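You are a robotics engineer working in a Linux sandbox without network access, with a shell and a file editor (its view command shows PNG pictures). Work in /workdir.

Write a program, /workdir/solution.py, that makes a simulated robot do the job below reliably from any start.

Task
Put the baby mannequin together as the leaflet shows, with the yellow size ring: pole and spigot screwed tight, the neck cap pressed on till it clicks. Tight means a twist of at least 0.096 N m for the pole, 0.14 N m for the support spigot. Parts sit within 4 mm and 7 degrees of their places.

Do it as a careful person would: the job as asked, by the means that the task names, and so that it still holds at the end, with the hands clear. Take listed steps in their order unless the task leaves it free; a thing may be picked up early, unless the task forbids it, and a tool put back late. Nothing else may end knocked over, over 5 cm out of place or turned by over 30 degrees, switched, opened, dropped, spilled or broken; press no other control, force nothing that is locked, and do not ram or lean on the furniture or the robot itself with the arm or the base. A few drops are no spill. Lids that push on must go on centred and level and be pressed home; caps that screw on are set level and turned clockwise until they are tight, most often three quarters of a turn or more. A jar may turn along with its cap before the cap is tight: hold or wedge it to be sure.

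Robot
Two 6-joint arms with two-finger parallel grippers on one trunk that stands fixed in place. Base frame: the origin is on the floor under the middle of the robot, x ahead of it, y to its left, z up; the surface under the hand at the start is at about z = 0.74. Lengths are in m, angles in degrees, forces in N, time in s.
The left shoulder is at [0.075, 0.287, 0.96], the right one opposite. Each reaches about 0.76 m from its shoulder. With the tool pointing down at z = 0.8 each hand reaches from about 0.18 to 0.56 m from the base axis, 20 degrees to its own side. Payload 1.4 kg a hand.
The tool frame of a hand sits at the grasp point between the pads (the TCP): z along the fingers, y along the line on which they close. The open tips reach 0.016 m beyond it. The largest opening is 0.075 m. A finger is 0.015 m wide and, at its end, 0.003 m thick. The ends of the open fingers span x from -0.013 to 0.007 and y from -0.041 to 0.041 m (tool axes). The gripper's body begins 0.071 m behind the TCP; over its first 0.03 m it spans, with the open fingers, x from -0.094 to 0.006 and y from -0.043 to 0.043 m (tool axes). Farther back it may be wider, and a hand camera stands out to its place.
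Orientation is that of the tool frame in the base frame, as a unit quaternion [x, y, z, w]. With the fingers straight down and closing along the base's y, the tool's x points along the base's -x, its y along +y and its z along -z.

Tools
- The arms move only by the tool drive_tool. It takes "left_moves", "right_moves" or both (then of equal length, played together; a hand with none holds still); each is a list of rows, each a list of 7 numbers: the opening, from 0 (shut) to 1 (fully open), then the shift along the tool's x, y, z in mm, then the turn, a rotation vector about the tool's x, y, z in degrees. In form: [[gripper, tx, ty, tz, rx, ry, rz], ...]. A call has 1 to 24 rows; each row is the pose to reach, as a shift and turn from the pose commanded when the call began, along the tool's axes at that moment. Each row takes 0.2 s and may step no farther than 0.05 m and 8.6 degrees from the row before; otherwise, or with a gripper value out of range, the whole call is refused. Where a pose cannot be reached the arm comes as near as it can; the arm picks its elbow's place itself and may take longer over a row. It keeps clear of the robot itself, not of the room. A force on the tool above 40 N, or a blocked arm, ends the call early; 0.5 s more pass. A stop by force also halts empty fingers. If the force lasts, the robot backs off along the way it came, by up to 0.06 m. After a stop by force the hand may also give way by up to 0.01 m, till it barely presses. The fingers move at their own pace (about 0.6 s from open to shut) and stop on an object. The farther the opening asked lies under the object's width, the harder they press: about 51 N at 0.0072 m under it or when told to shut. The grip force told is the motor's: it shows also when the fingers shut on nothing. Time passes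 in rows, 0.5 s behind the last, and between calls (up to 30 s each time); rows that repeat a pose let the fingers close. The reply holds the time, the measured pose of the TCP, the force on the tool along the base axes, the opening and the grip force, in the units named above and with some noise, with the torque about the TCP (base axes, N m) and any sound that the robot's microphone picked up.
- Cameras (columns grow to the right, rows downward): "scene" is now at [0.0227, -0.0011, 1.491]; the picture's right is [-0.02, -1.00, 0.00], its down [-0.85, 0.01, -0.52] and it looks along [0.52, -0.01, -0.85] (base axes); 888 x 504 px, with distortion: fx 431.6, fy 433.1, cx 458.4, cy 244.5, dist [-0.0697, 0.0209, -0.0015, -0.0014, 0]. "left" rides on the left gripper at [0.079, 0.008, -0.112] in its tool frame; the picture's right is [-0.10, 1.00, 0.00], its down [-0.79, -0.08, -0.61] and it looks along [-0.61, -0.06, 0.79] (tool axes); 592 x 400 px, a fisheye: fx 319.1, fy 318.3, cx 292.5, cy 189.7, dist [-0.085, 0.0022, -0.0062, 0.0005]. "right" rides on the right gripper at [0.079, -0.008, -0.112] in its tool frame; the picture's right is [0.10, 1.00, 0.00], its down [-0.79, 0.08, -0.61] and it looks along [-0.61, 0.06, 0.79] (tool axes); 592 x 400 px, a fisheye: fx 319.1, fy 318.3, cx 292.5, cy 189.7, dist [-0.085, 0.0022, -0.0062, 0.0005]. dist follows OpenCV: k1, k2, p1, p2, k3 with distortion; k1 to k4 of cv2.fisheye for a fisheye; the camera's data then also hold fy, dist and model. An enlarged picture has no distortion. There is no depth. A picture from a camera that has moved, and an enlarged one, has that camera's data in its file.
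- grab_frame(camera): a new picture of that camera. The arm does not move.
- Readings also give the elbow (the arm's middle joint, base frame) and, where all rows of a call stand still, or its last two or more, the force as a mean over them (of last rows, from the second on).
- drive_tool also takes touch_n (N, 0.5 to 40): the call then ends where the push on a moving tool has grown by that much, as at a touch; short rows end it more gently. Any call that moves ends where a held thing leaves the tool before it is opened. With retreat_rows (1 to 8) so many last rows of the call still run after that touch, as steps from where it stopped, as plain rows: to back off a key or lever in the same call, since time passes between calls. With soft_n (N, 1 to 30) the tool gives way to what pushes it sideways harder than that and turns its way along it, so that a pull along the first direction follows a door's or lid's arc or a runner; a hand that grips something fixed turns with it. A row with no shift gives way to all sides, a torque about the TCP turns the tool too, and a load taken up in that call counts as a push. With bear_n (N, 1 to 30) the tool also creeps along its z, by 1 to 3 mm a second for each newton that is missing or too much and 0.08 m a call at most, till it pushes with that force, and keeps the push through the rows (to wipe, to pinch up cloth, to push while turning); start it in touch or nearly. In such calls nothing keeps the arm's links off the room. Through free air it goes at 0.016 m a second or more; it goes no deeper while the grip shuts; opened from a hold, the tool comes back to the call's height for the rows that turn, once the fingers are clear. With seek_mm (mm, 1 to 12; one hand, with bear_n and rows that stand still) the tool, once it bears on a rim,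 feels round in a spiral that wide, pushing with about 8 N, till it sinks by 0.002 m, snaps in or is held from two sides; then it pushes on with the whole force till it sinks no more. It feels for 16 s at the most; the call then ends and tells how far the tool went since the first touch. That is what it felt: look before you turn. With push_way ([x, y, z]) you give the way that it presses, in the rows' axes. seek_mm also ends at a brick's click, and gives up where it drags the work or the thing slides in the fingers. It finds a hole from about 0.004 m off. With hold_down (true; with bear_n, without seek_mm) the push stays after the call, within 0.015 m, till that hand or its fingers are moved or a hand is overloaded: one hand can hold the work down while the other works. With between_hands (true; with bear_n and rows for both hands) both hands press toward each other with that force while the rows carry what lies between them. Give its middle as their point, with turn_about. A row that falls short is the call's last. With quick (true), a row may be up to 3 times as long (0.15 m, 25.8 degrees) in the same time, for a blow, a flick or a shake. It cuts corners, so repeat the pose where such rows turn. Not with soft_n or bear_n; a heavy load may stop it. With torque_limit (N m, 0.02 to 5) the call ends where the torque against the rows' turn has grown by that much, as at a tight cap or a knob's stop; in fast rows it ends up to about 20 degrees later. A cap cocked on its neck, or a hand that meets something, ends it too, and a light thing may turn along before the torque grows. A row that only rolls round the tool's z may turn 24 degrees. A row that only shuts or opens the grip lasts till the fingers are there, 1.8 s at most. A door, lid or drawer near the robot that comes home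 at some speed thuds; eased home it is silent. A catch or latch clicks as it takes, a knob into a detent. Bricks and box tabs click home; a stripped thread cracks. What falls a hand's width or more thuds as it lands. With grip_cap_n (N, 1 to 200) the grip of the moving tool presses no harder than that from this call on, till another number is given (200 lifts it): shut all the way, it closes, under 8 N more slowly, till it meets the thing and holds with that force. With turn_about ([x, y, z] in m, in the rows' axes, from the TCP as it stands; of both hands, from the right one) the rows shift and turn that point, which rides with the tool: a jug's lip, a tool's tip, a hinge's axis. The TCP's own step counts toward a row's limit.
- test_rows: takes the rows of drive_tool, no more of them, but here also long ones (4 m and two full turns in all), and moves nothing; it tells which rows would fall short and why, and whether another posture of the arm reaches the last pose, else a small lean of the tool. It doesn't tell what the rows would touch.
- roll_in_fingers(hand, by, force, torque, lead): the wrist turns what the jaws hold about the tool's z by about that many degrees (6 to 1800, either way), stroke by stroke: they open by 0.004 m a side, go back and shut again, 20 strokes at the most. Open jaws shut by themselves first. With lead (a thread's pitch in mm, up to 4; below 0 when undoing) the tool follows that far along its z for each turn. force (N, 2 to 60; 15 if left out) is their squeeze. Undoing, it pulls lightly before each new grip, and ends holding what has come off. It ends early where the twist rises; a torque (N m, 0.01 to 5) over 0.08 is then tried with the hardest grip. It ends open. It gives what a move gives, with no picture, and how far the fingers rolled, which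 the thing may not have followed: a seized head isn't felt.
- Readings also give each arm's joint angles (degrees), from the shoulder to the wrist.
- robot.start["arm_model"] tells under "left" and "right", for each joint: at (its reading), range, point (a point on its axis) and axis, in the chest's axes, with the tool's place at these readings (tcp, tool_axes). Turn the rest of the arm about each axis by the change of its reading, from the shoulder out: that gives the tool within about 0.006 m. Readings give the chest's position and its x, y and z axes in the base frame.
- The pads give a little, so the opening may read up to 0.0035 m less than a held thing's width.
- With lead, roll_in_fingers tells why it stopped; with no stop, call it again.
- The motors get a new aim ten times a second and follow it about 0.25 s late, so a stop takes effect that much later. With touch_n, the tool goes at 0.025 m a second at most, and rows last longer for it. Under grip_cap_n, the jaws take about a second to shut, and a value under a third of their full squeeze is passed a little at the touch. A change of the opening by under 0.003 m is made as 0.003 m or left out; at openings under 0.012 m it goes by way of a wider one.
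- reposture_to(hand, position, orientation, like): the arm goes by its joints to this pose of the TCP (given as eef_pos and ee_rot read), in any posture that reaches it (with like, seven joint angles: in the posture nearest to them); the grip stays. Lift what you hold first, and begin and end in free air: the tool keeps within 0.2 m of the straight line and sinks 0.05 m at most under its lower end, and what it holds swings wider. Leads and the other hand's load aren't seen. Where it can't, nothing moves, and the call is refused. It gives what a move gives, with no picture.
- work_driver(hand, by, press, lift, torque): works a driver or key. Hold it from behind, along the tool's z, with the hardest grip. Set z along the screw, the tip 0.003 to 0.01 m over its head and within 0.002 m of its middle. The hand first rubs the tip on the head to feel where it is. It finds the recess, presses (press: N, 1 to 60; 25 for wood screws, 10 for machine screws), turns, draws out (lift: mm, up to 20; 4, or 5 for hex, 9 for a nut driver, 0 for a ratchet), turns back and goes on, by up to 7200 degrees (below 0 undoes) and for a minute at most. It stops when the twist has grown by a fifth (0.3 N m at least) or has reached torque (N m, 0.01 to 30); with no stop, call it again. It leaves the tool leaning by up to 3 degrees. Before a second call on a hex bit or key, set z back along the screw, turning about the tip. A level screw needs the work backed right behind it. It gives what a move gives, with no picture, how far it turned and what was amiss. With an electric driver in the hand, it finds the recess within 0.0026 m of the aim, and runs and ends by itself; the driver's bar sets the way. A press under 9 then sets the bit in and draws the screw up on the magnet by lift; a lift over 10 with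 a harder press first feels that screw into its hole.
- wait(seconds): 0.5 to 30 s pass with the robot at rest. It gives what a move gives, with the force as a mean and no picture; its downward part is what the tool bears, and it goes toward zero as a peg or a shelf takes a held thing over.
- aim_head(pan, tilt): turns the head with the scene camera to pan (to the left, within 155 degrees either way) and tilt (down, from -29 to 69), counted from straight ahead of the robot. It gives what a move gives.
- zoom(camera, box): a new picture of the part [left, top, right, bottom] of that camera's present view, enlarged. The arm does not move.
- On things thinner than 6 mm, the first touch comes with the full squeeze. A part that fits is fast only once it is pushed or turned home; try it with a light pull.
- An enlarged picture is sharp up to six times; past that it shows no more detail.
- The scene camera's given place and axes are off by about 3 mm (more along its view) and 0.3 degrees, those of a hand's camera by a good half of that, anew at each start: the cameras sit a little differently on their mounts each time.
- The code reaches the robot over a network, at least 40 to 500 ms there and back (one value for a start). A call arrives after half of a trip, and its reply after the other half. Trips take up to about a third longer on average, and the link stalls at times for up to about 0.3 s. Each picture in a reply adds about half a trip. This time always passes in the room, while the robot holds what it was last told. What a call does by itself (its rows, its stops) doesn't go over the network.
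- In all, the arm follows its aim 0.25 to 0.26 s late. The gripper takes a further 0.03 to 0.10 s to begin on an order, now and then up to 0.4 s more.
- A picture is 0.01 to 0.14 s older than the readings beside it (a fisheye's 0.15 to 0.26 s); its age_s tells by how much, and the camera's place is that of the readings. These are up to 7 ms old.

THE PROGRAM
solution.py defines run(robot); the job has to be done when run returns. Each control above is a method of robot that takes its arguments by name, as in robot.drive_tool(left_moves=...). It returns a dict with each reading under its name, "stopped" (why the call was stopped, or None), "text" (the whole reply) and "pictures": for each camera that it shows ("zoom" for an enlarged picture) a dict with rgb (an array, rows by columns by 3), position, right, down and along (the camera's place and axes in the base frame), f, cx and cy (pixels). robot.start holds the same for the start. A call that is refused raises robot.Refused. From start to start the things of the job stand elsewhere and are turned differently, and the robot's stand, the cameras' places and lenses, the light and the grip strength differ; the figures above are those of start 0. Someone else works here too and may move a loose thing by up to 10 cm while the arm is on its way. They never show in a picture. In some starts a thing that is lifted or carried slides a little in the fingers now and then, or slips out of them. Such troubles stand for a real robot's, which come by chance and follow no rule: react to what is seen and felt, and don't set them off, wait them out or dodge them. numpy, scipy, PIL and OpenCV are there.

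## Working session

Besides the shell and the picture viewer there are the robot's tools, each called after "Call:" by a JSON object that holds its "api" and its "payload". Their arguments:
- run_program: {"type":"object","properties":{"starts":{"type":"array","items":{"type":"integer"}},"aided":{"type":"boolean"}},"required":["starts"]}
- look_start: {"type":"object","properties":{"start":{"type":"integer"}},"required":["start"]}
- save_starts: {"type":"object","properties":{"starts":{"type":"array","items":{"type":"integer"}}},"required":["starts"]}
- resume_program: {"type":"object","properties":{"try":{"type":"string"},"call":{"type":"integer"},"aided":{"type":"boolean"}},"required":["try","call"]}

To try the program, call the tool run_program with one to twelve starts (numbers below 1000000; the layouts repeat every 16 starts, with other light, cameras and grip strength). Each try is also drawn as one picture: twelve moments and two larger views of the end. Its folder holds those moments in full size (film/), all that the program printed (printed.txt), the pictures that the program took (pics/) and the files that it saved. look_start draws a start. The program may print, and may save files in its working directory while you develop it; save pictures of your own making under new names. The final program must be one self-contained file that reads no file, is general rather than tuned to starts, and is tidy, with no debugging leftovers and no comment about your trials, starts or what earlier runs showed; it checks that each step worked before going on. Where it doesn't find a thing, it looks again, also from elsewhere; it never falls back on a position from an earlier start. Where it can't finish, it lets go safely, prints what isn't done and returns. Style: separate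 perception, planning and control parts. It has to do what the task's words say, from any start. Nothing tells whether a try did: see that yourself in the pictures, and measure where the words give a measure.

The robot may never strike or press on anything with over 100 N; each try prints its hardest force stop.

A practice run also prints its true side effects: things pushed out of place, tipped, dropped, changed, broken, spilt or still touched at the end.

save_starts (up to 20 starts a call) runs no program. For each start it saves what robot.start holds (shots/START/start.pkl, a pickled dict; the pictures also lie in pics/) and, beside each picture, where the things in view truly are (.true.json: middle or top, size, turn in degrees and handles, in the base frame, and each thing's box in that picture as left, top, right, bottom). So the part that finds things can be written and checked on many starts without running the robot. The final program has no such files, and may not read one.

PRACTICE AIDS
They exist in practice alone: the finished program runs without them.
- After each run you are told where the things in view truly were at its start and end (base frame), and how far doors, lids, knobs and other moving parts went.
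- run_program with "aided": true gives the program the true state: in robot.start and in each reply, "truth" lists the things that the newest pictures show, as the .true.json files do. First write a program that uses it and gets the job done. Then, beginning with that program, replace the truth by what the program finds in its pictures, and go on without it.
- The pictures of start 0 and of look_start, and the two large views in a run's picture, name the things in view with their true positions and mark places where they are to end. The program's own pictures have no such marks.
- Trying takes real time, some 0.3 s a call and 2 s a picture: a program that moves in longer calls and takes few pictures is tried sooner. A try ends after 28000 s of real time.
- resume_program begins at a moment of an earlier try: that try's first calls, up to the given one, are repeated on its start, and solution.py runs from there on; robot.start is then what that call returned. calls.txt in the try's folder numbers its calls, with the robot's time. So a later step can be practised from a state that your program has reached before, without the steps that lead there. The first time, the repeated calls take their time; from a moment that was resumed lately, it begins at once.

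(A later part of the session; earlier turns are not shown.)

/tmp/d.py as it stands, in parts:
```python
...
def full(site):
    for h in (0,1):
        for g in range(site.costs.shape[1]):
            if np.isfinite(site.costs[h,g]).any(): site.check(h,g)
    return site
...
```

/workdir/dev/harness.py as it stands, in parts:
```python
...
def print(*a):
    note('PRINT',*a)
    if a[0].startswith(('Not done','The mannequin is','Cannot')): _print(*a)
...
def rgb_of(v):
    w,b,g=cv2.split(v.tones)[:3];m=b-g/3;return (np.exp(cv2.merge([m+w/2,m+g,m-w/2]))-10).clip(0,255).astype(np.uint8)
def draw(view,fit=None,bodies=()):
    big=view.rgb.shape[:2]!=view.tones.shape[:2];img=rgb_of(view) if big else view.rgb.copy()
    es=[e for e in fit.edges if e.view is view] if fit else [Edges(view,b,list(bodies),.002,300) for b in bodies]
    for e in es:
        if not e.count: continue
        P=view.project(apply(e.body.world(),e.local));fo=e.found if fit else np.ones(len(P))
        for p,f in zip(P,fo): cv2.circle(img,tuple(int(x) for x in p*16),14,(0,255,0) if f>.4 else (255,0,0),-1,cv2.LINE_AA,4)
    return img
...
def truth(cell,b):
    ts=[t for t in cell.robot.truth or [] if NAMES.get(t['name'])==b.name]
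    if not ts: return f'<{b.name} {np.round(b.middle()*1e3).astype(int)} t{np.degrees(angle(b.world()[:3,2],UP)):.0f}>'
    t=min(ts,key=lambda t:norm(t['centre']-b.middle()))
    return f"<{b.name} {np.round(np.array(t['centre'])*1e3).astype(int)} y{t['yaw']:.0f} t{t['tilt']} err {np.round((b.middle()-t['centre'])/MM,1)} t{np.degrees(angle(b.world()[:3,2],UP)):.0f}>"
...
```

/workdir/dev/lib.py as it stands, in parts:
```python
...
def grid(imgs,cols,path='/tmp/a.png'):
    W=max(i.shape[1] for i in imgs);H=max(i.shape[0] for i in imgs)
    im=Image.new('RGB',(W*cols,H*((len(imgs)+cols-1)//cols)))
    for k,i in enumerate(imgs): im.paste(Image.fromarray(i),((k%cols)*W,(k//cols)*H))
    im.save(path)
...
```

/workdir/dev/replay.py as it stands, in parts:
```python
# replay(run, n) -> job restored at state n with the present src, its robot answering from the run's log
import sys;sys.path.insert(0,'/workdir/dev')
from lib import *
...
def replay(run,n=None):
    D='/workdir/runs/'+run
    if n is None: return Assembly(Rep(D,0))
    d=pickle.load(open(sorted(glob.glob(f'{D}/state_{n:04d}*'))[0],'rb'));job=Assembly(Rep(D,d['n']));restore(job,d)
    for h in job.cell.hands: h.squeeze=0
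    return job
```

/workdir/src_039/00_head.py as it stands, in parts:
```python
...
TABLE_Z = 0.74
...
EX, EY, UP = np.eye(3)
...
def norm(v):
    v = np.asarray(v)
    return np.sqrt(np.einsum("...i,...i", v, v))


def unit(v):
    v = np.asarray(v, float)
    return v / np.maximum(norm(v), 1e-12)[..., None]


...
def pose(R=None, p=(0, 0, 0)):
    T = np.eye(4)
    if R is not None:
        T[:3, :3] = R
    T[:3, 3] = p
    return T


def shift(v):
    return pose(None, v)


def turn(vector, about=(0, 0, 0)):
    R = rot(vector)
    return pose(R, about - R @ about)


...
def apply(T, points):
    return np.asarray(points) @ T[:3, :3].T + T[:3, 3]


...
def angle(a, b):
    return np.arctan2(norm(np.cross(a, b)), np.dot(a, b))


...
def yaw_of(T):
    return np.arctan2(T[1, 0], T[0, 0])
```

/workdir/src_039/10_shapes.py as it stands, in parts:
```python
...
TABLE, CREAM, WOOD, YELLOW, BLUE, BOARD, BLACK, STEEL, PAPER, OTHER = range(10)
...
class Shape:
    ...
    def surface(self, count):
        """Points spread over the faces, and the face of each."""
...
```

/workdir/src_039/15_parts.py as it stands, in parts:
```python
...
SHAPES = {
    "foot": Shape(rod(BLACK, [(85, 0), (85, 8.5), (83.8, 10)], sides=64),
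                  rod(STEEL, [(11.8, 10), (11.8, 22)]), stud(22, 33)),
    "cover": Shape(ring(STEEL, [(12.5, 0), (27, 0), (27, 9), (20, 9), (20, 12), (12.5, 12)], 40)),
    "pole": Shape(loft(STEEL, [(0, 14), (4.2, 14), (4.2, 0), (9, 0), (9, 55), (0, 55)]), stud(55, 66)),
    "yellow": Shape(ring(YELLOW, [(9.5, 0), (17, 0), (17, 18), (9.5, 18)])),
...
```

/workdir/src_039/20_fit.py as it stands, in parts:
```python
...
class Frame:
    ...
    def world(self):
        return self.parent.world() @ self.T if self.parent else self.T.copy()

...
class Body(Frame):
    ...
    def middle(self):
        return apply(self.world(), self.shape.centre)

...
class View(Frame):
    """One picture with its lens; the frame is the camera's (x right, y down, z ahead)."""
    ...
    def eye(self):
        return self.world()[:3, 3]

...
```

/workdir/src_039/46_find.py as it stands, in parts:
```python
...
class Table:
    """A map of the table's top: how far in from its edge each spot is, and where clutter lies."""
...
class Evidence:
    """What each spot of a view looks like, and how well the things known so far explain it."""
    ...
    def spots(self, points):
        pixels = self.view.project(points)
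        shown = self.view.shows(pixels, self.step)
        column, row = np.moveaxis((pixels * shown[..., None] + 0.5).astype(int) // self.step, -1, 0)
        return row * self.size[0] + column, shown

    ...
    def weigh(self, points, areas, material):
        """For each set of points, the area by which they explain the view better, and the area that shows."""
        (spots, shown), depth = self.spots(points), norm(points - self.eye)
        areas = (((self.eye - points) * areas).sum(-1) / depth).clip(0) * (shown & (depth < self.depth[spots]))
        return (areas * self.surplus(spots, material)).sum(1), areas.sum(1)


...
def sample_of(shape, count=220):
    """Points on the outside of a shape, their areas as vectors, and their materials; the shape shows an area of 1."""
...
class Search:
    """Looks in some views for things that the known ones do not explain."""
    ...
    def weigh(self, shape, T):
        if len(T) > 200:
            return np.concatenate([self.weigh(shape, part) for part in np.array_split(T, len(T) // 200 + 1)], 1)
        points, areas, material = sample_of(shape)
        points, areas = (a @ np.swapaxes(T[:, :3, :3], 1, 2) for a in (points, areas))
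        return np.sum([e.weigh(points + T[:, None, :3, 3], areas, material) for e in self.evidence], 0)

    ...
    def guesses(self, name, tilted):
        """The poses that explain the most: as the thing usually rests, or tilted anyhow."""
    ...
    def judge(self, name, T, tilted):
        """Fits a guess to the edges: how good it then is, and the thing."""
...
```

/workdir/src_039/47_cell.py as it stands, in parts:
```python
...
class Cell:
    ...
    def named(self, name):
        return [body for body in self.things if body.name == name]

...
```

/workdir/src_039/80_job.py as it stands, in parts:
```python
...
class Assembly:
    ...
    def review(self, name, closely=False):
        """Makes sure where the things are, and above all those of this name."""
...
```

```bash
cd /workdir && grep -v -E 'locate|seek [2-7] \[\]|File|look all' runs/039_start118/out.txt | awk '/===== hip1/{f=1} f' | cut -c1-250 | head -120
```

```text
===== hip1 @606 sim 988 real 2067 cpu 137
    @613 look DENIED all 0.16 foot [0.16] n51 d1.8/0.3 <foot [394 172 756] y130 t0 err [  4.2 -11.8   0.9] t0>
    @613 look* all 0.80 foot [0.8] n257 d13.3/5.4 <foot [394 172 756] y130 t0 err [1.4 0.  1.1] t0>
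set aside arm
plan arm @613 cpu273 inf [] False False
  reconsider [0.0, -0.0, 0.0, 0.0, 0.0, 0.0, 0.0, 0.0, 0.0, 0.0, 0.0, 0.0] 0.0 [0.0, 0.0] <arm [ 687 -122  763] y-123 t91 err [ 3.1 -0.5  1.5] t92> <arm [ 687 -122  763] y-123 t91 err [4.2 0.4 2.6] t92>
  trimmed [  0.54   0.25   0.55  -0.38 -11.78  -3.7 ]
  width 52.8 52.46 60.2
    @627 look* all 0.68 l1.0 arm [0.55, 0.1] n23 d3.6/5.4 <arm [ 688 -122  810] y-123 t92 err [ 6.9  0.1 -1. ] t89>
    @627 look* all 0.67 l1.1 arm [0.55, 0.07] n23 d1.0/2.7 <arm [ 688 -122  810] y-123 t92 err [ 7.8  1.1 -0.4] t90>
    @627 look* all 0.70 l1.1 arm [0.53, 0.78] n33 d5.7/6.6 <arm [ 688 -122  810] y-123 t92 err [ 4.8 -1.5 -1.3] t88>
plan arm @627 cpu312 inf [] False False
PRINT The hip: found no way to handle the arm.
===== trouble @627 sim 1050 real 2379 cpu 312
    @630 look* all 0.73 l0.4 arm [0.63, 0.74] n36 d3.3/6.0 <arm [ 685 -121  804] y-123 t91 err [ 5.3 -1.2 -1.6] t89>
  put down [ 0.42 -2.2   3.44 -7.5   3.31  3.88]
    @638 look* all 0.36 arm [0.36] n15 d2.2/1.1 <arm [623 144 763] y-123 t91 err [-12.9  23.1  34.1] t89>
    @638 look* DENIED all 0.25 arm [0.25] n10 d1.2/1.0 <arm [623 144 763] y-123 t91 err [-25.2   6.1  35.3] t89>
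===== hip1 @640 sim 1083 real 2433 cpu 320
plan hip @645 cpu322 0.26 ['l w50 t25'] True [396 172 797]
  trimmed [ 0.94  0.31  0.17 -1.12 -6.09 -1.31]
  width 49.8 50.0 60.2
plan hip @656 cpu324 0.06 ['l w52 t25'] True [396 172 797]
  @665 hover [-0.52  1.14  7.74] of 34 [ 0.4 -1.  -2.9]
  @671 hover [-1.2  -0.8   7.91] of 34 [ 1.8 -0.7 -2.1]
  @675 hover [-1.41  0.81  7.88] of 34 [-0.2 -1.1 -2.8]
  @678 lowered [ 0.78  0.96 -3.84] of 34 [-0.2  0.7 -0.8]
  @679 stirred [  0.7    2.82 -11.47] of 34 [ 4.3 -1.3 -2.7]
  @680 slid 0 [  0.56   0.41 -21.96] of 34 [-0.5  0.3 -1.8]
  @681 slid 0 [  0.14   2.04 -33.37] of 34 [-1.  -0.7 -0.6]
  align 0.74 [0.74]
  @685 seen True [  0.05   0.2  -33.13] of 34 [ 0.1 -0.3 -2.1]
  align 0.76 [0.76]
  seat True 0.27 0.38 <hip [394 172 864] y-91 t0 err [ 1.9 -0.   0.3] t0> <spigot [394 172 844] y111 t0 err [ 2.2 -0.1  0.3] t1>
===== waist1 @691 sim 1138 real 2561 cpu 330
plan waist @697 cpu331 0.42 ['l w50 t30'] True [395 171 908]
  trimmed [ 0.38 -0.54 -0.12  4.32 -6.53 -1.28]
  width 49.5 50.0 59.7
plan waist @709 cpu334 0.05 ['l w52 t31'] True [395 171 908]
  @720 hover [ 1.96 -0.66  5.47] of 24 [-0.5  0.8 -1.9]
  @726 hover [-0.1   0.09  6.08] of 24 [ 0.  -0.2 -2. ]
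  @729 lowered [ 1.63 -0.15 -7.99] of 24 [-0.8  1.8 -0.8]
  @730 slid 0 [  1.27   0.22 -19.25] of 24 [ 3.3 -1.2 -1.1]
  @731 slid 0 [  1.23  -0.7  -24.56] of 24 [ 0.3 -0.8  5.7]
  align 0.72 [0.73]
  @735 seen True [  0.4   -0.09 -24.11] of 24 [ 0.3 -0.5  0.4]
  align 0.74 [0.74]
  seat True 0.98 0.18 <waist [393 173 954] y89 t0 err [ 2.2 -0.4  0.4] t0> <hip [394 172 864] y-91 t0 err [1.4 0.1 1. ] t0>
===== chest1 @741 sim 1196 real 2681 cpu 339
plan chest @747 cpu340 0.96 ['l w30 t45'] True [394 172 978]
  trimmed [-0.47 -0.39  0.52 -1.08 -8.9   1.5 ]
  width 29.0 29.8 59.9
plan chest @761 cpu342 0.06 ['l w31 t46'] True [394 172 978]
    @766 look* all 0.66 l1.5 chest [0.61, 0.59, 0.74] n164 d0.7/0.3 <chest [ 394  171 1092] y88 t1 err [1.1 0.2 1.1] t1> foot [0.0, 0.0, 0.57] n113 d0.3/0.3 <foot [394 172 756] y130 t0 err [ 1.9 -0.   1.1] t0>
    @771 look* all 0.64 l0.4 chest [0.57, 0.56, 0.75] n155 d0.1/0.1 <chest [ 393  172 1077] y89 t0 err [1.4 0.1 1.3] t0> foot [0.0, 0.0, 0.56] n133 d0.1/0.6 <foot [394 172 756] y130 t0 err [1.8 0.  1.2] t0>
  @771 hover [-0.25  0.62  7.8 ] of 24 [-0.5 -1.1 -4.1]
    @775 look* all 0.64 l0.2 chest [0.6, 0.55, 0.76] n159 d0.1/0.1 <chest [ 392  173 1077] y89 t0 err [ 1.1 -0.4  0.8] t0> foot [0.0, 0.0, 0.56] n132 d0.3/0.4 <foot [394 172 756] y130 t0 err [ 1.7 -0.   1.2] t0>
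  @775 hover [1.31 0.52 7.03] of 24 [ 0.4  0.3 -3.9]
  @778 lowered [-0.18  1.05 -6.74] of 24 [-0.7  0.9 -4.2]
  @779 stirred [  3.62   4.11 -17.26] of 24 [ 2.  -0.6 -1.5]
  @780 slid 0 [  1.19   2.05 -24.03] of 24 [ 3.  -0.2  0.4]
    @784 look* all 0.61 l0.7 chest [0.56, 0.53, 0.58] n132 d0.3/0.2 <chest [ 391  172 1046] y89 t0 err [ 2.1 -0.1  0.8] t1> foot [0.0, 0.0, 0.54] n151 d0.2/1.8 <foot [394 172 756] y130 t0 err [1.9 0.  1.1] t0>
    @784 look* all 0.61 l0.7 chest [0.56, 0.53, 0.58] n132 d0.4/0.3 <chest [ 391  172 1046] y89 t0 err [ 2.1 -0.1  0.8] t1> foot [0.0, 0.0, 0.54] n151 d0.2/1.8 <foot [394 172 756] y130 t0 err [1.9 0.  1.1] t0>
  align 0.56 [0.56]
  @784 seen True [ -0.11   0.32 -23.88] of 24 [ 1.1  0.2 -2.5]
  align 0.61 [0.61]
  seat True 0.72 0.27 <chest [ 393  172 1046] y89 t0 err [ 1.6 -0.   1.3] t0> <waist [394 173 954] y89 t0 err [ 0.9 -0.7  0.9] t0>
===== arm1 @790 sim 1255 real 2803 cpu 347
  pairings [[8.06, 17.5], [6.24, 3.92]]
plan arm @796 cpu354 3.92 ['r w42 t35', 'l w49 t105'] True [ 396  248 1032]
  reconsider [0.62, 0.0, 0.43, 0.61, 0.44, 0.46, 0.28, 0.26, 0.27, 0.0, 0.04, 0.04, 0.05] 0.76 [0.62, 0.61] <arm [ 604 -348  763] y47 t99 err [ 1.1 -2.1  2.7] t98> <arm [ 604 -348  763] y47 t99 err [ 3.3 -3.5  1.8] t98>
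  trimmed [-1.05  1.74 -1.72 -7.7  -2.55  1.41]
  width 40.9 42.09 59.9
    @816 look* all 0.67 r0.5 arm [0.65, 0.79] n27 d4.1/3.4 <arm [ 606 -348  805] y46 t100 err [ 2.6 -2.8 -1.2] t98>
plan arm @816 cpu359 3.69 ['r w43 t35', 'l w49 t104'] True [ 396  248 1032]
    @820 look* all 0.63 r1.0 arm [0.72, 0.67] n76 d1.5/4.0 <arm [ 293  -75 1105] y110 t66 err [ 0.9 -0.7  3.1] t64>
    @825 look* all 0.68 l1.5 r0.9 arm [0.67, 0.66, 0.62] n101 d1.0/0.9 <arm [ 293  -75 1105] y110 t66 err [ 1.  -0.6  2.8] t64>
    @829 look* all 0.68 l1.1 r0.4 arm [0.7, 0.77, 0.6] n102 d0.8/1.8 <arm [ 293  -75 1105] y110 t66 err [ 1.1 -0.6  2.5] t64>
  trimmed [ 0.19 -0.46 -0.02  0.38 -7.33 -0.95]
  width 47.2 48.98 59.4
    @839 look* all 0.73 l0.4 arm [0.61, 0.65] n65 d1.5/1.9 <arm [ 292  -74 1105] y110 t66 err [ 2.1 -1.9  1.6] t64>
plan arm @839 cpu364 1.19 ['l w49 t63'] True [ 396  248 1032]
    @844 look* all 0.66 l2.3 arm [0.71, 0.61, 0.53] n63 d3.2/6.0 <arm [ 395  289 1047] y84 t3 err [ 1.2 -0.6  1.1] t2> foot [0.61, 0.7, 0.78] n91 d0.2/0.1 <foot [394 172 756] y130 t0 err [1.3 0.  1.4] t1>
    @849 look* all 0.64 l0.2 arm [0.68, 0.54, 0.51] n65 d0.7/1.1 <arm [ 386  285 1034] y90 t7 err [ 2.1 -0.4  1.3] t7> foot [0.61, 0.59, 0.78] n90 d0.5/0.1 <foot [394 172 756] y130 t0 err [1.8 0.3 1.3] t1>
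    @849 look* all 0.63 l0.1 arm [0.69, 0.49, 0.51] n64 d3.4/5.1 <arm [ 386  285 1034] y90 t7 err [ 2.1 -0.4  1.3] t7> foot [0.61, 0.58, 0.78] n90 d0.5/0.1 <foot [394 172 756] y130 t0 err [1.7 0.3 1.3] t1>
  @849 hover [5.4  1.1  6.41] of 31 [ 0.1  0.1 -1.6]
    @855 look* all 0.63 l0.4 arm [0.67, 0.54, 0.48] n64 d0.3/0.4 <arm [ 387  285 1035] y90 t7 err [ 2.2 -0.7  1. ] t7> foot [0.6, 0.75, 0.78] n88 d0.1/0.0 <foot [394 172 756] y130 t0 err [1.6 0.2 1.3] t1>
    @855 look* all 0.64 l0.3 arm [0.69, 0.55, 0.46] n56 d1.3/2.3 <arm [ 387  285 1035] y90 t7 err [ 2.4 -0.7  0.7] t5> foot [0.61, 0.72, 0.77] n88 d0.1/0.0 <foot [394 172 756] y130 t0 err [1.6 0.2 1.3] t1>
  @855 hover [4.68 1.3  7.5 ] of 31 [-0.5  0.1 -1.3]
  @858 lowered [ 0.25 -0.17 -5.33] of 31 [-0.7 -1.1 -0.2]
  @859 drawn [ -4.13  -2.99 -12.65] of 31 [2.4 2.9 1.4]
  @861 slid 0 [  0.73  -0.91 -29.58] of 31 [2.5 2.1 0.5]
  @862 slid 0 [ -1.82  -1.98 -29.95] of 31 [0.4 1.5 3.3]
  @863 slid 1 [ -1.55  -1.33 -31.13] of 31 [-0.2  1.4  4.6]
    @867 look* all 0.59 l0.5 arm [0.68, 0.36, 0.52] n58 d0.3/0.5 <arm [398 289 997] y90 t2 err [ 1.9 -1.   1.4] t1> foot [0.51, 0.66, 0.74] n96 d0.6/0.6 <foot [394 172 756] y130 t0 err [1.7 0.8 1.3] t0>
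    @867 look* all 0.62 l0.3 arm [0.74, 0.52, 0.53] n60 d0.8/1.1 <arm [398 289 997] y90 t2 err [ 1.9 -1.1  1.4] t1> foot [0.5, 0.65, 0.74] n97 d0.6/0.6 <foot [394 172 756] y130 t0 err [1.6 0.8 1.3] t0>
  align 0.6 [0.53]
  @867 seen True [  0.6    0.45 -29.21] of 31 [-0.5 -1.4 -1. ]
  align 0.69 [0.68]
  seat True 2.41 1.06 <arm [399 285 997] y87 t3 err [ 1.6 -0.7  1.9] t1> <chest [ 393  173 1046] y87 t0 err [ 1.5 -0.3  0.7] t0>
===== arm2 @873 sim 1384 real 3056 cpu 374
plan arm @879 cpu378 14.49 ['r w45 t52', 'l w45 t139'] True [ 390   96 1032]
  reconsider [0.53, 0.0, 0.42, 0.0, 0.56, 0.0, 0.0, 0.0, 0.0, 0.0, 0.0, 0.0, 0.0, 0.0] 0.78 [0.53, 0.56] <arm [623 144 763] y-123 t91 err [ 2.9 -0.4  1.3] t91> <arm [623 144 763] y-123 t91 err [ 3.8 -0.5  1.2] t91>
plan arm @884 cpu435 inf [] False False
    @905 look DENIED all 0.33 r1.3 arm [0.2, 0.0] n5 d16.8/16.1 <arm [610 198 761] y-74 t77 err [-40.1  30.2  -0.1] t106>
    @905 look* DENIED all 0.35 r1.4 arm [0.41, 0.0] n10 d25.2/22.4 <arm [610 198 761] y-74 t77 err [-35.4  30.6  -4.5] t105>
PRINT The arm: the arm is not where it was.
===== trouble @905 sim 1470 real 3318 cpu 489
===== arm2 @909 sim 1486 real 3343 cpu 491
stray <arm [610 198 761] y-74 t77 err [-33.9  32.    3.3] t91>
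  seek 1 []
  seek 2 ['<arm [610 198 761] y-74 t77 err [2.3 0.3 0.2] t77>']
plan arm @930 cpu679 inf [] False False
PRINT The arm: found no way to handle the arm.
===== trouble @930 sim 1503 real 3785 cpu 860
===== arm2 @930 sim 1503 real 3785 cpu 860
plan arm @935 cpu1047 inf [] False False
PRINT The arm: found no way to handle the arm.
===== trouble @935 sim 1503 real 4196 cpu 1231
===== arm2 @935 sim 1503 real 4196 cpu 1231
```

```bash
cd /workdir && cat src/53_joints.py; cat > /tmp/t.py <<'E'
import sys;sys.path.insert(0,'/workdir/dev')
from replay import *
j2=replay('039_start120',1072);
job=replay('039_start120',900);c=job.cell;VS=[]
H=c.named('holder')[0]
print(truth(c,H),np.degrees(yaw_of(H.T)))
Ts=[H.T@turn(UP*a)@shift((.0165,0,.124)) for a in(0,np.pi)]
print([np.round(apply(T,SHAPES['arm'].centre),3) for T in Ts])
T=min(Ts,key=lambda T:norm(apply(T,SHAPES['arm'].centre)-(.697,-.265,.812)))
def seek(views):
    s=Search(views,c.table,c.things)
    w,sure,gain,b=s.judge('arm',T,True);print(len(views),'true',round(w,2),round(sure,2),round(gain,2),np.round(b.marks,2),truth(c,b),[np.round(e.weigh(apply(T,sample_of(b.shape)[0])[None],(sample_of(b.shape)[1]@T[:3,:3].T)[None],sample_of(b.shape)[2]),2).ravel() for e in s.evidence])
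    VS[:]=views,b
    return old(views)
old=c.seek;c.seek=seek
try: job.review('arm')
except Diverged as e: print('div',e)
views,b=VS
for v in views:
    if v.rgb.shape[:2]!=v.tones.shape[:2]: v.rgb=rgb_of(v)
grid([draw(views[0],[b],None,1.5,(592,400),c.things)]+[draw(v,[b],None,1,None,c.things) for v in views[1:]],3)
E
export OMP_NUM_THREADS=1 OPENBLAS_NUM_THREADS=1; time python /tmp/t.py 2>&1 | grep -v -E 'locate|seek [2-7] \[\]'
```

```text
# ======================================================================================
# Planning: how the parts go together
# ======================================================================================

class Joint:
    """A part goes straight down onto its host: heights in mm, in the host's frame.

    mouth is where the two first meet, lip the height of that spot on the part, seat the height
    of the part's origin when it is home, and bite how deep it must be to count as entered.
    """

    def __init__(self, host, mouth, seat, bite, within, lip=0.0, ways=0, force=4.0, aside=0.0, hook=(0, 0)):
        self.host, self.ways, self.force = host, ways, force
        self.tilt, self.offset = hook[0] * DEG, hook[1] * MM
        self.bite, self.within = bite * MM, within * MM
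        self.lip = np.array([0, 0, lip]) * MM
        self.seat = shift(np.array([aside, 0, seat]) * MM)
        self.travel = (mouth - seat - lip) * MM
        self.rise = self.travel + (lip + 20) * MM


JOINTS = {
    "cover": Joint("foot", 22, 10, 4, 0.5, hook=(9, 1.8)),
    "pole": Joint("foot", 33, 27, 3, 0.4, force=2.5),
    "yellow": Joint("pole", 55, 0, 4, 0.5, force=2.5, hook=(10, 1.8)),
    "spigot": Joint("pole", 66, 60, 3, 0.4, force=2.5),
    "hip": Joint("spigot", 54, -20, 7, 0.8, lip=40),
    "waist": Joint("hip", 134.3, 110.3, 7, 0.8, ways=2),
    "chest": Joint("waist", 94.3, 70.3, 7, 0.8, ways=2),
    "arm": Joint("chest", 85, 54, 7, 0.3, ways=2, aside=76.3, force=6, hook=(-7, 2.0)),
    "neck": Joint("chest", 137, 115.3, 6.5, 0.7),
    "cap": Joint("neck", 43, 34, 2.5, 0.4),
}
ORDER = tuple(JOINTS)
# For the screwed parts: the twist that counts as tight (N m), and the height at which they are turned.
THREADS = {"pole": (0.096, 42 * MM), "spigot": (0.14, 13 * MM)}
PITCH, TURNS = 1.25 * MM, 4


def seats(name, host):
    """The poses in which a part is home on its host; the hip is to face the robot."""
    T = host.world() @ (spins(2) if name == "arm" else spins(1)) @ JOINTS[name].seat
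    return poses(rot(UP * np.pi / 2), T[:, :3, 3]) if name == "hip" else T
<holder [ 640 -260  818] t0> 74.77175690018191
[array([ 0.654, -0.208,  0.83 ]), array([ 0.626, -0.312,  0.83 ])]
1 true -0.0 0.0 -0.65 [ 0.05 -0.76  0.85] <arm [ 653 -208  830] t2> [array([-0.69,  0.87])]
  seek 1 []
2 true -0.0 0.0 -1.17 [ 0.18 -0.59  1.98] <arm [ 661 -210  832] t4> [array([-0.69,  0.87]), array([-0.55,  1.09])]
3 true -0.0 0.0 -1.17 [ 0.18 -0.59  1.98] <arm [ 661 -210  832] t4> [array([-0.69,  0.87]), array([-0.55,  1.09]), array([0., 0.])]
4 true -0.0 0.0 -1.18 [ 0.2  -0.58  2.04] <arm [ 660 -210  833] t6> [array([-0.69,  0.87]), array([-0.55,  1.09]), array([0., 0.]), array([-0.05,  0.05])]
5 true -0.0 0.0 -1.68 [ 0.15 -0.67  2.51] <arm [ 660 -209  832] t5> [array([-0.69,  0.87]), array([-0.55,  1.09]), array([0., 0.]), array([-0.05,  0.05]), array([-0.52,  0.56])]
6 true -0.0 0.0 -1.82 [ 0.16 -0.7   2.59] <arm [ 660 -208  831] t3> [array([-0.69,  0.87]), array([-0.55,  1.09]), array([0., 0.]), array([-0.05,  0.05]), array([-0.52,  0.56]), array([-0.1,  0.1])]
7 true -0.0 0.0 -2.63 [ 0.15 -0.75  3.5 ] <arm [ 661 -208  828] t4> [array([-0.69,  0.87]), array([-0.55,  1.09]), array([0., 0.]), array([-0.05,  0.05]), array([-0.52,  0.56]), array([-0.1,  0.1]), array([-0.68,  0.74])]
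real	0m32.920s
user	0m31.978s
sys	0m1.024s
```

View /tmp/a.png

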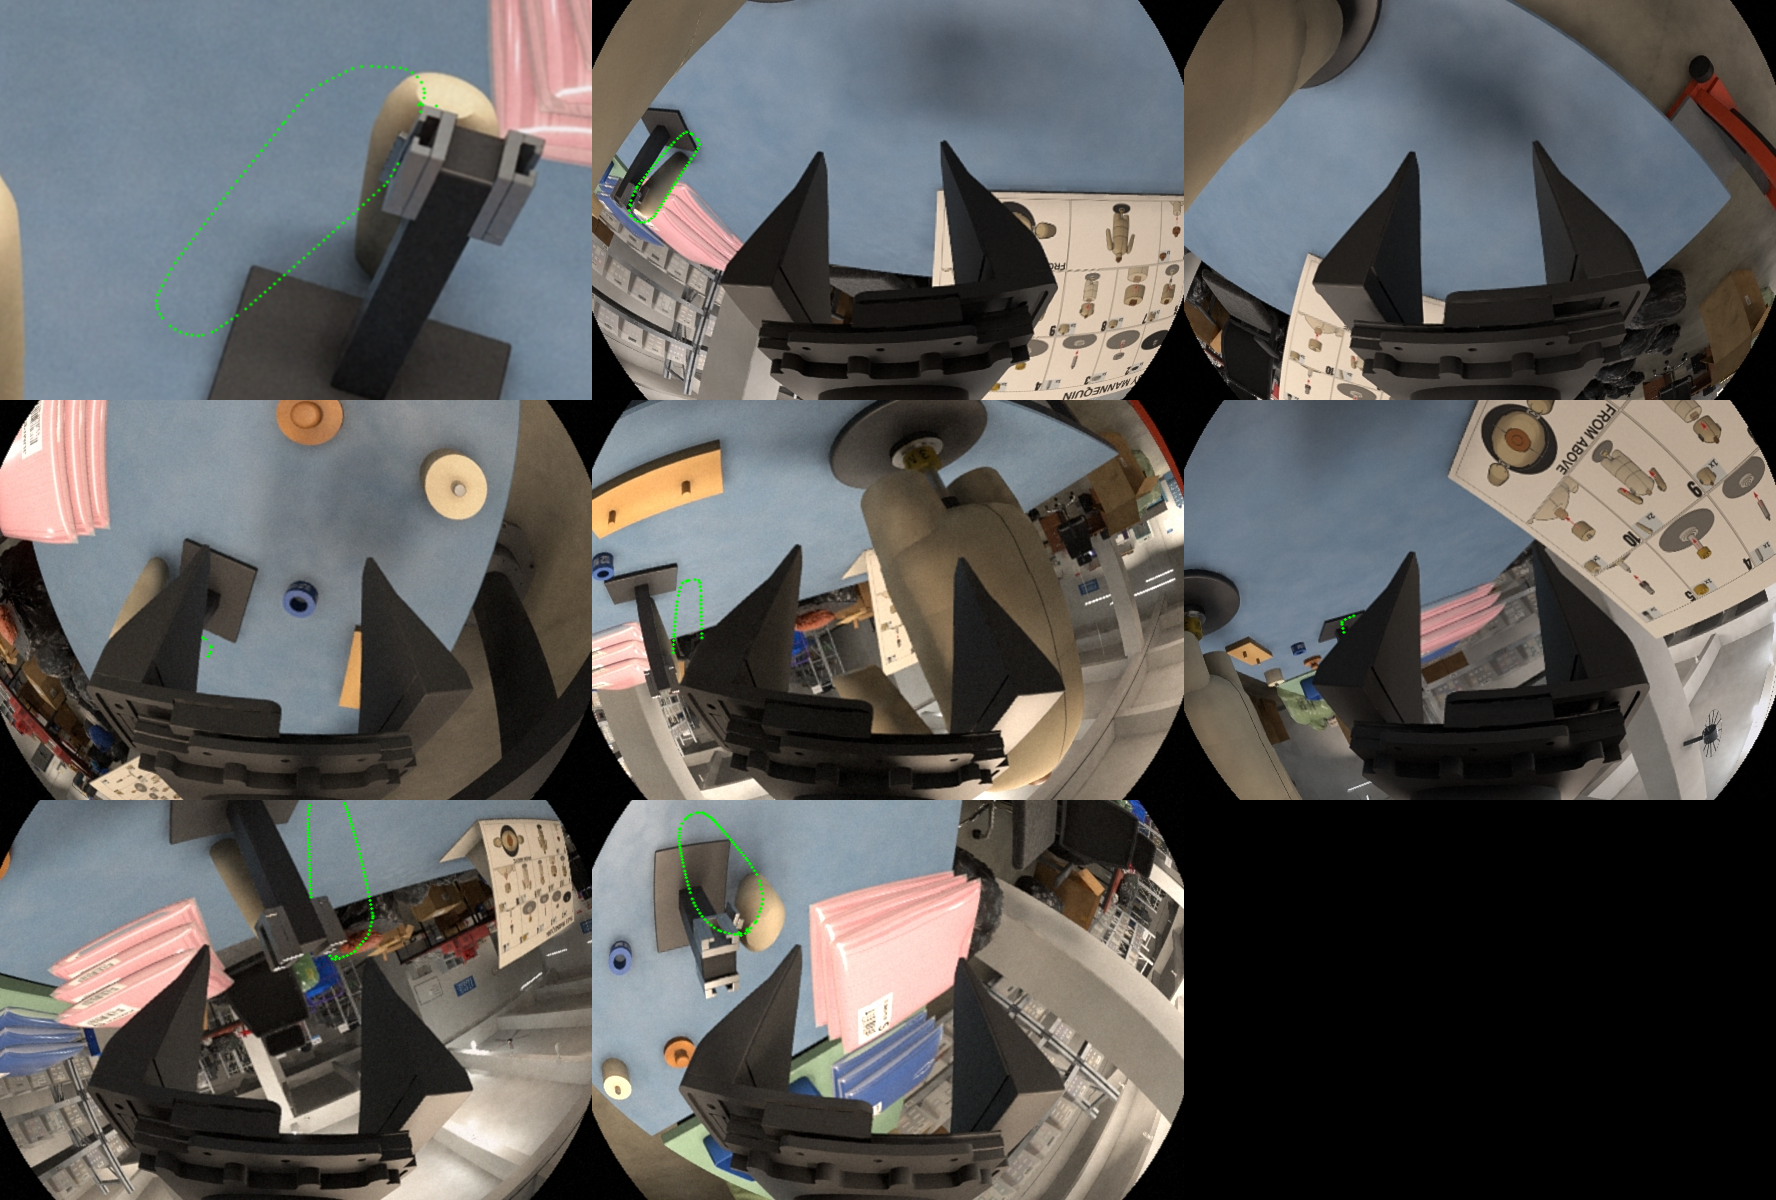

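```bash
cd /workdir && cat > /tmp/t.py <<'E'
import sys;sys.path.insert(0,'/workdir/dev')
from replay import *
import lib
# collect frozen view sets + known things for hard searches
CASES=[]
def collect(run,n,name,last=None):
    job=replay(run,n);c=job.cell;old=c.seek;keep={}
    def seek(views):
        keep.update(views=list(views),things=list(c.things));return old(views)
    c.seek=seek
    try: job.review(name)
    except Diverged as e: print('div',e)
    for v in keep['views']: v.rgb=None
    found=[b for b in c.things if b not in keep['things']]
    print(run,n,len(keep['views']),[truth(c,b) for b in found],flush=True)
    return dict(run=run,n=n,name=name,table={k:v for k,v in vars(c.table).items() if k!='points'},things=[(b.name,b.world()) for b in keep['things']],found=[b.T for b in found],
        views=[({k:(x.astype(np.float16) if k=='tones' else x) for k,x in vars(v).items() if k!='screens'},[(b.name,b.shape,b.world()) for b in v.screens]) for v in keep['views']])
os.makedirs('/workdir/dev/hard',exist_ok=True)
for run,n,name in [('039_start120',1015,'arm'),('039_start120',900,'arm'),('039_start120',943,'arm'),('039_start117',412,'spigot'),('039_start117',456,'spigot')]:
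    pickle.dump(collect(run,n,name),open(f'/workdir/dev/hard/{run}_{n}.pkl','wb'))
E
export OMP_NUM_THREADS=1 OPENBLAS_NUM_THREADS=1; time python /tmp/t.py 2>&1 | grep -v -E 'locate|seek [1-7] \[\]'; ls -la dev/hard; grep -h -E 'seek.*arm \[ *69' runs/0*_start{104,88,72,56,40,24}/out.txt 2>/dev/null | cut -c1-300
```

```text
  seek 7 ['<arm [ 695 -267  812] t3>']
039_start120 1015 7 ['<arm [ 695 -267  812] t3>']
039_start120 900 7 []
039_start120 943 7 []
039_start117 412 7 []
039_start117 456 7 []
total 190656
drwxr-xr-x 2 agent agent     4096 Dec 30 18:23 .
drwxr-xr-x 5 agent agent     4096 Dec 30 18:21 ..
-rw-r--r-- 1 agent agent 39550036 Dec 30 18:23 039_start117_412.pkl
-rw-r--r-- 1 agent agent 39550036 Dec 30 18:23 039_start117_456.pkl
-rw-r--r-- 1 agent agent 38703547 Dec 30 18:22 039_start120_1015.pkl
-rw-r--r-- 1 agent agent 38703368 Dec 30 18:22 039_start120_900.pkl
-rw-r--r-- 1 agent agent 38703368 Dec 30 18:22 039_start120_943.pkl
  seek 10 ['<arm [ 697 -265  812] y-32 t2 err [-2.4 -3.2  3.4] t10>']
  seek 6 ['<arm [ 697 -265  812] y-32 t2 err [ 5.3 -4.4  0.3] t3>']
real	2m11.879s
user	2m9.656s
sys	0m2.142s
```

```bash
cd /workdir; cat > dev/hardlib.py <<'E'
import sys;sys.path.insert(0,'/workdir/dev')
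from lib import *
TRUE={'arm':pickle.load(open('/workdir/dev/hard/039_start120_1015.pkl','rb'))['found'][0],'spigot':pose(np.eye(3),(.451,-.194,.74))}
def case(f):
    d=pickle.load(open(f,'rb'));t=Table.__new__(Table);vars(t).update(d['table']);t.points=np.dstack([np.moveaxis(np.indices(t.SIZE),0,-1)*t.CELL+t.CORNER,np.full(t.SIZE,TABLE_Z)])
    views=[]
    for v,screens in d['views']:
        w=View.__new__(View);vars(w).update(v);w.tones=w.tones.astype(np.float32);w.screens=[Body(*s) for s in screens];views.append(w)
    return d['name'],views,t,[Body(n,SHAPES[n],T) for n,T in d['things']]
def brief1(o): b=o[3];return f"{(b.middle()*1e3).astype(int)} t{np.degrees(angle(b.T[:3,2],UP)):.0f} sure {o[1]:.2f} {np.round(b.marks,2)}"
E
cat > /tmp/t.py <<'E'
import sys;sys.path.insert(0,'/workdir/dev')
from hardlib import *
for f in sorted(glob.glob('dev/hard/*120*.pkl')):
    name,views,t,things=case(f);T=TRUE[name];print(f)
    for k in (1,3,5,7):
        s=Search(views[:k],t,things);P,A,M=sample_of(SHAPES[name])
        print(k,'true',brief1(s.judge(name,T,True)),[np.round(e.weigh(apply(T,P)[None],(A@T[:3,:3].T)[None],M),2).ravel().tolist() for e in s.evidence][-2:])
        print('     ',[brief1(s.judge(name,G,True)) for G in s.guesses(name,True)[:3]])
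E
export OMP_NUM_THREADS=1 OPENBLAS_NUM_THREADS=1; time python /tmp/t.py
```

```text
dev/hard/039_start120_1015.pkl
1 true [ 694 -266  812] t3 sure 0.00 [0.75 0.28 0.29] [[0.12, 0.31]]
      ['[ 740 -280  792] t105 sure 0.00 [0.61 0.51 0.24]', '[ 744 -284  784] t110 sure 0.00 [0.64 0.45 0.26]', '[ 728 -287  803] t30 sure 0.00 [0.34 0.59 0.22]']
3 true [ 694 -266  812] t5 sure 0.00 [ 0.61 -0.04  1.24] [[-0.13, 0.96], [0.0, 0.0]]
      ['[819 297 776] t78 sure 0.00 [0.87 0.1  0.02]']
5 true [ 695 -267  812] t3 sure 0.00 [0.61 0.21 2.07] [[0.1, 0.4], [0.33, 0.42]]
      ['[ 697 -268  820] t35 sure 0.00 [0.45 0.17 2.13]', '[ 694 -267  812] t3 sure 0.00 [0.61 0.18 2.06]', '[ 692 -268  816] t12 sure 0.00 [0.51 0.22 1.96]']
7 true [ 694 -266  812] t3 sure 0.64 [0.64 0.35 3.21] [[0.1, 0.31], [0.59, 0.81]]
      ['[ 694 -267  812] t5 sure 0.64 [0.64 0.39 3.18]', '[ 692 -268  817] t17 sure 0.47 [0.47 0.34 3.1 ]', '[ 694 -266  812] t3 sure 0.66 [0.66 0.35 3.19]']
dev/hard/039_start120_900.pkl
1 true [ 693 -266  812] t3 sure 0.00 [0.75 0.29 0.3 ] [[0.12, 0.31]]
      ['[ 749 -283  790] t79 sure 0.00 [0.53 0.63 0.22]', '[ 746 -278  791] t113 sure 0.00 [0.49 0.46 0.23]', '[ 737 -295  801] t47 sure 0.00 [0.5  0.36 0.25]']
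3 true [ 694 -267  812] t5 sure 0.00 [0.57 0.   1.21] [[-0.13, 0.96], [0.0, 0.0]]
      []
5 true [ 694 -266  812] t4 sure 0.00 [0.63 0.03 1.98] [[0.22, 0.4], [-0.1, 0.32]]
      []
7 true [ 694 -266  812] t4 sure 0.00 [0.65 0.08 2.34] [[0.0, 0.0], [0.14, 0.36]]
      []
dev/hard/039_start120_943.pkl
1 true [ 694 -267  812] t3 sure 0.00 [0.76 0.32 0.29] [[0.12, 0.31]]
      ['[ 736 -285  770] t80 sure 0.00 [0.53 0.36 0.37]', '[ 749 -281  799] t126 sure 0.00 [0.46 0.56 0.21]', '[ 746 -288  800] t43 sure 0.00 [0.45 0.39 0.19]']
3 true [ 694 -266  812] t5 sure 0.00 [ 0.6  -0.    1.25] [[-0.09, 0.97], [0.0, 0.0]]
      []
5 true [ 694 -266  812] t4 sure 0.00 [0.66 0.16 1.85] [[0.22, 0.41], [0.06, 0.18]]
      []
7 true [ 694 -266  812] t4 sure 0.00 [0.68 0.22 2.62] [[0.01, 0.41], [0.29, 0.37]]
      ['[ 694 -266  812] t4 sure 0.00 [0.68 0.22 2.62]', '[ 701 -271  812] t177 sure 0.00 [0.34 0.17 2.83]']
real	0m24.659s
user	0m23.681s
sys	0m0.640s
```

```bash
cd /workdir && grep -n 'TABLE, ' src/10_shapes.py; cat > /tmp/t.py <<'E'
import sys;sys.path.insert(0,'/workdir/dev')
from hardlib import *
for f in sorted(glob.glob('dev/hard/*.pkl'))[1::2]:
    name,views,t,things=case(f);T=TRUE[name];print(f)
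    P,faces=SHAPES[name].surface(1500);P=apply(T,P);N=SHAPES[name].normals[faces]@T[:3,:3].T;M=SHAPES[name].material[faces]
    for v in views:
        e=Evidence(v,t,things);spots,shown=e.spots(P);ok=shown&(norm(P-e.eye)<e.depth[spots])&((unit(e.eye-P)*N).sum(1)>.3)
        whole=v.tones[:e.size[1]*e.step,:e.size[0]*e.step];tones=cv2.resize(whole,e.size.tolist(),interpolation=cv2.INTER_AREA).reshape(-1,4)[:,:3]
        bare=np.median(tones[e.material==TABLE],0) if (e.material==TABLE).any() else 0
        for m in np.unique(M):
          k=ok&(M==m)
          if k.sum()>20: x=tones[spots[k]]-bare;print(m,k.sum(),np.round(np.percentile(x,[15,50,85],0).T,2).tolist(),'like',e.likeness[spots[k],m].mean().round(2),'present',np.bincount(e.material[spots[k]],minlength=10),np.round(bare,2))
E
export OMP_NUM_THREADS=1 OPENBLAS_NUM_THREADS=1; time python /tmp/t.py
```

```text
6:TABLE, CREAM, WOOD, YELLOW, BLUE, BOARD, BLACK, STEEL, PAPER, OTHER = range(10)
dev/hard/039_start117_456.pkl
6 313 [[0.1, 0.19, 0.34], [-1.45, -0.8, -0.36], [-0.04, -0.02, -0.01]] like 0.6 present [286   0   0   0  27   0   0   0   0   0] [-0.22  5.05 -0.  ]
7 236 [[0.02, 0.26, 0.44], [-0.55, -0.31, 0.2], [-0.02, -0.01, 0.0]] like 0.49 present [144   0   0   0  92   0   0   0   0   0] [-0.22  5.05 -0.  ]
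6 40 [[0.08, 0.2, 0.27], [-0.9, -0.67, -0.25], [-0.03, -0.02, -0.01]] like 0.47 present [40  0  0  0  0  0  0  0  0  0] [-0.28  4.83  0.01]
7 32 [[0.09, 0.23, 0.35], [-0.73, -0.28, 0.48], [-0.03, -0.02, -0.0]] like 0.66 present [30  2  0  0  0  0  0  0  0  0] [-0.28  4.83  0.01]
6 344 [[-0.01, 0.09, 0.2], [-1.55, -1.1, -0.54], [-0.03, -0.02, -0.01]] like 0.37 present [344   0   0   0   0   0   0   0   0   0] [-0.26  5.04  0.01]
7 125 [[-0.05, 0.05, 0.13], [-0.7, -0.53, -0.36], [-0.04, -0.02, -0.01]] like 0.15 present [115  10   0   0   0   0   0   0   0   0] [-0.26  5.04  0.01]
6 293 [[-0.0, 0.16, 0.28], [-1.25, -0.96, -0.45], [-0.02, -0.01, -0.0]] like 0.52 present [288   0   0   0   5   0   0   0   0   0] [-0.3   4.73  0.  ]
7 233 [[-0.01, 0.15, 0.31], [-0.68, -0.41, -0.02], [-0.02, -0.01, 0.0]] like 0.47 present [183  50   0   0   0   0   0   0   0   0] [-0.3   4.73  0.  ]
dev/hard/039_start120_900.pkl
1 161 [[0.24, 0.36, 0.54], [-0.87, -0.44, 0.39], [0.01, 0.02, 0.04]] like 0.48 present [152   0   0   0   0   0   0   0   0   9] [-0.22  4.94  0.01]
1 492 [[0.3, 0.37, 0.5], [-1.02, -0.56, -0.06], [-0.0, 0.02, 0.03]] like 0.31 present [194   0   0   0   0   0   0   0   0 298] [-0.22  4.92  0.  ]
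7 26 [[0.33, 0.39, 0.43], [-1.13, -0.87, -0.77], [-0.05, -0.02, -0.01]] like 0.67 present [ 0  0  0  0  0  0  0  0  0 26] [-0.22  4.92  0.  ]
1 243 [[0.33, 0.43, 0.47], [-0.65, -0.13, -0.02], [0.02, 0.03, 0.04]] like 0.56 present [243   0   0   0   0   0   0   0   0   0] [-0.11  4.98  0.01]
1 140 [[0.24, 0.31, 0.37], [-1.0, -0.82, -0.53], [-0.01, 0.01, 0.02]] like 0.03 present [73  0  0  0  0  0  0  0  0 67] [-0.14  5.1   0.01]
1 203 [[0.36, 0.43, 0.49], [-1.06, -0.61, -0.19], [0.01, 0.02, 0.03]] like 0.51 present [203   0   0   0   0   0   0   0   0   0] [-0.15  4.99  0.02]
real	0m5.853s
user	0m5.568s
sys	0m0.261s
```

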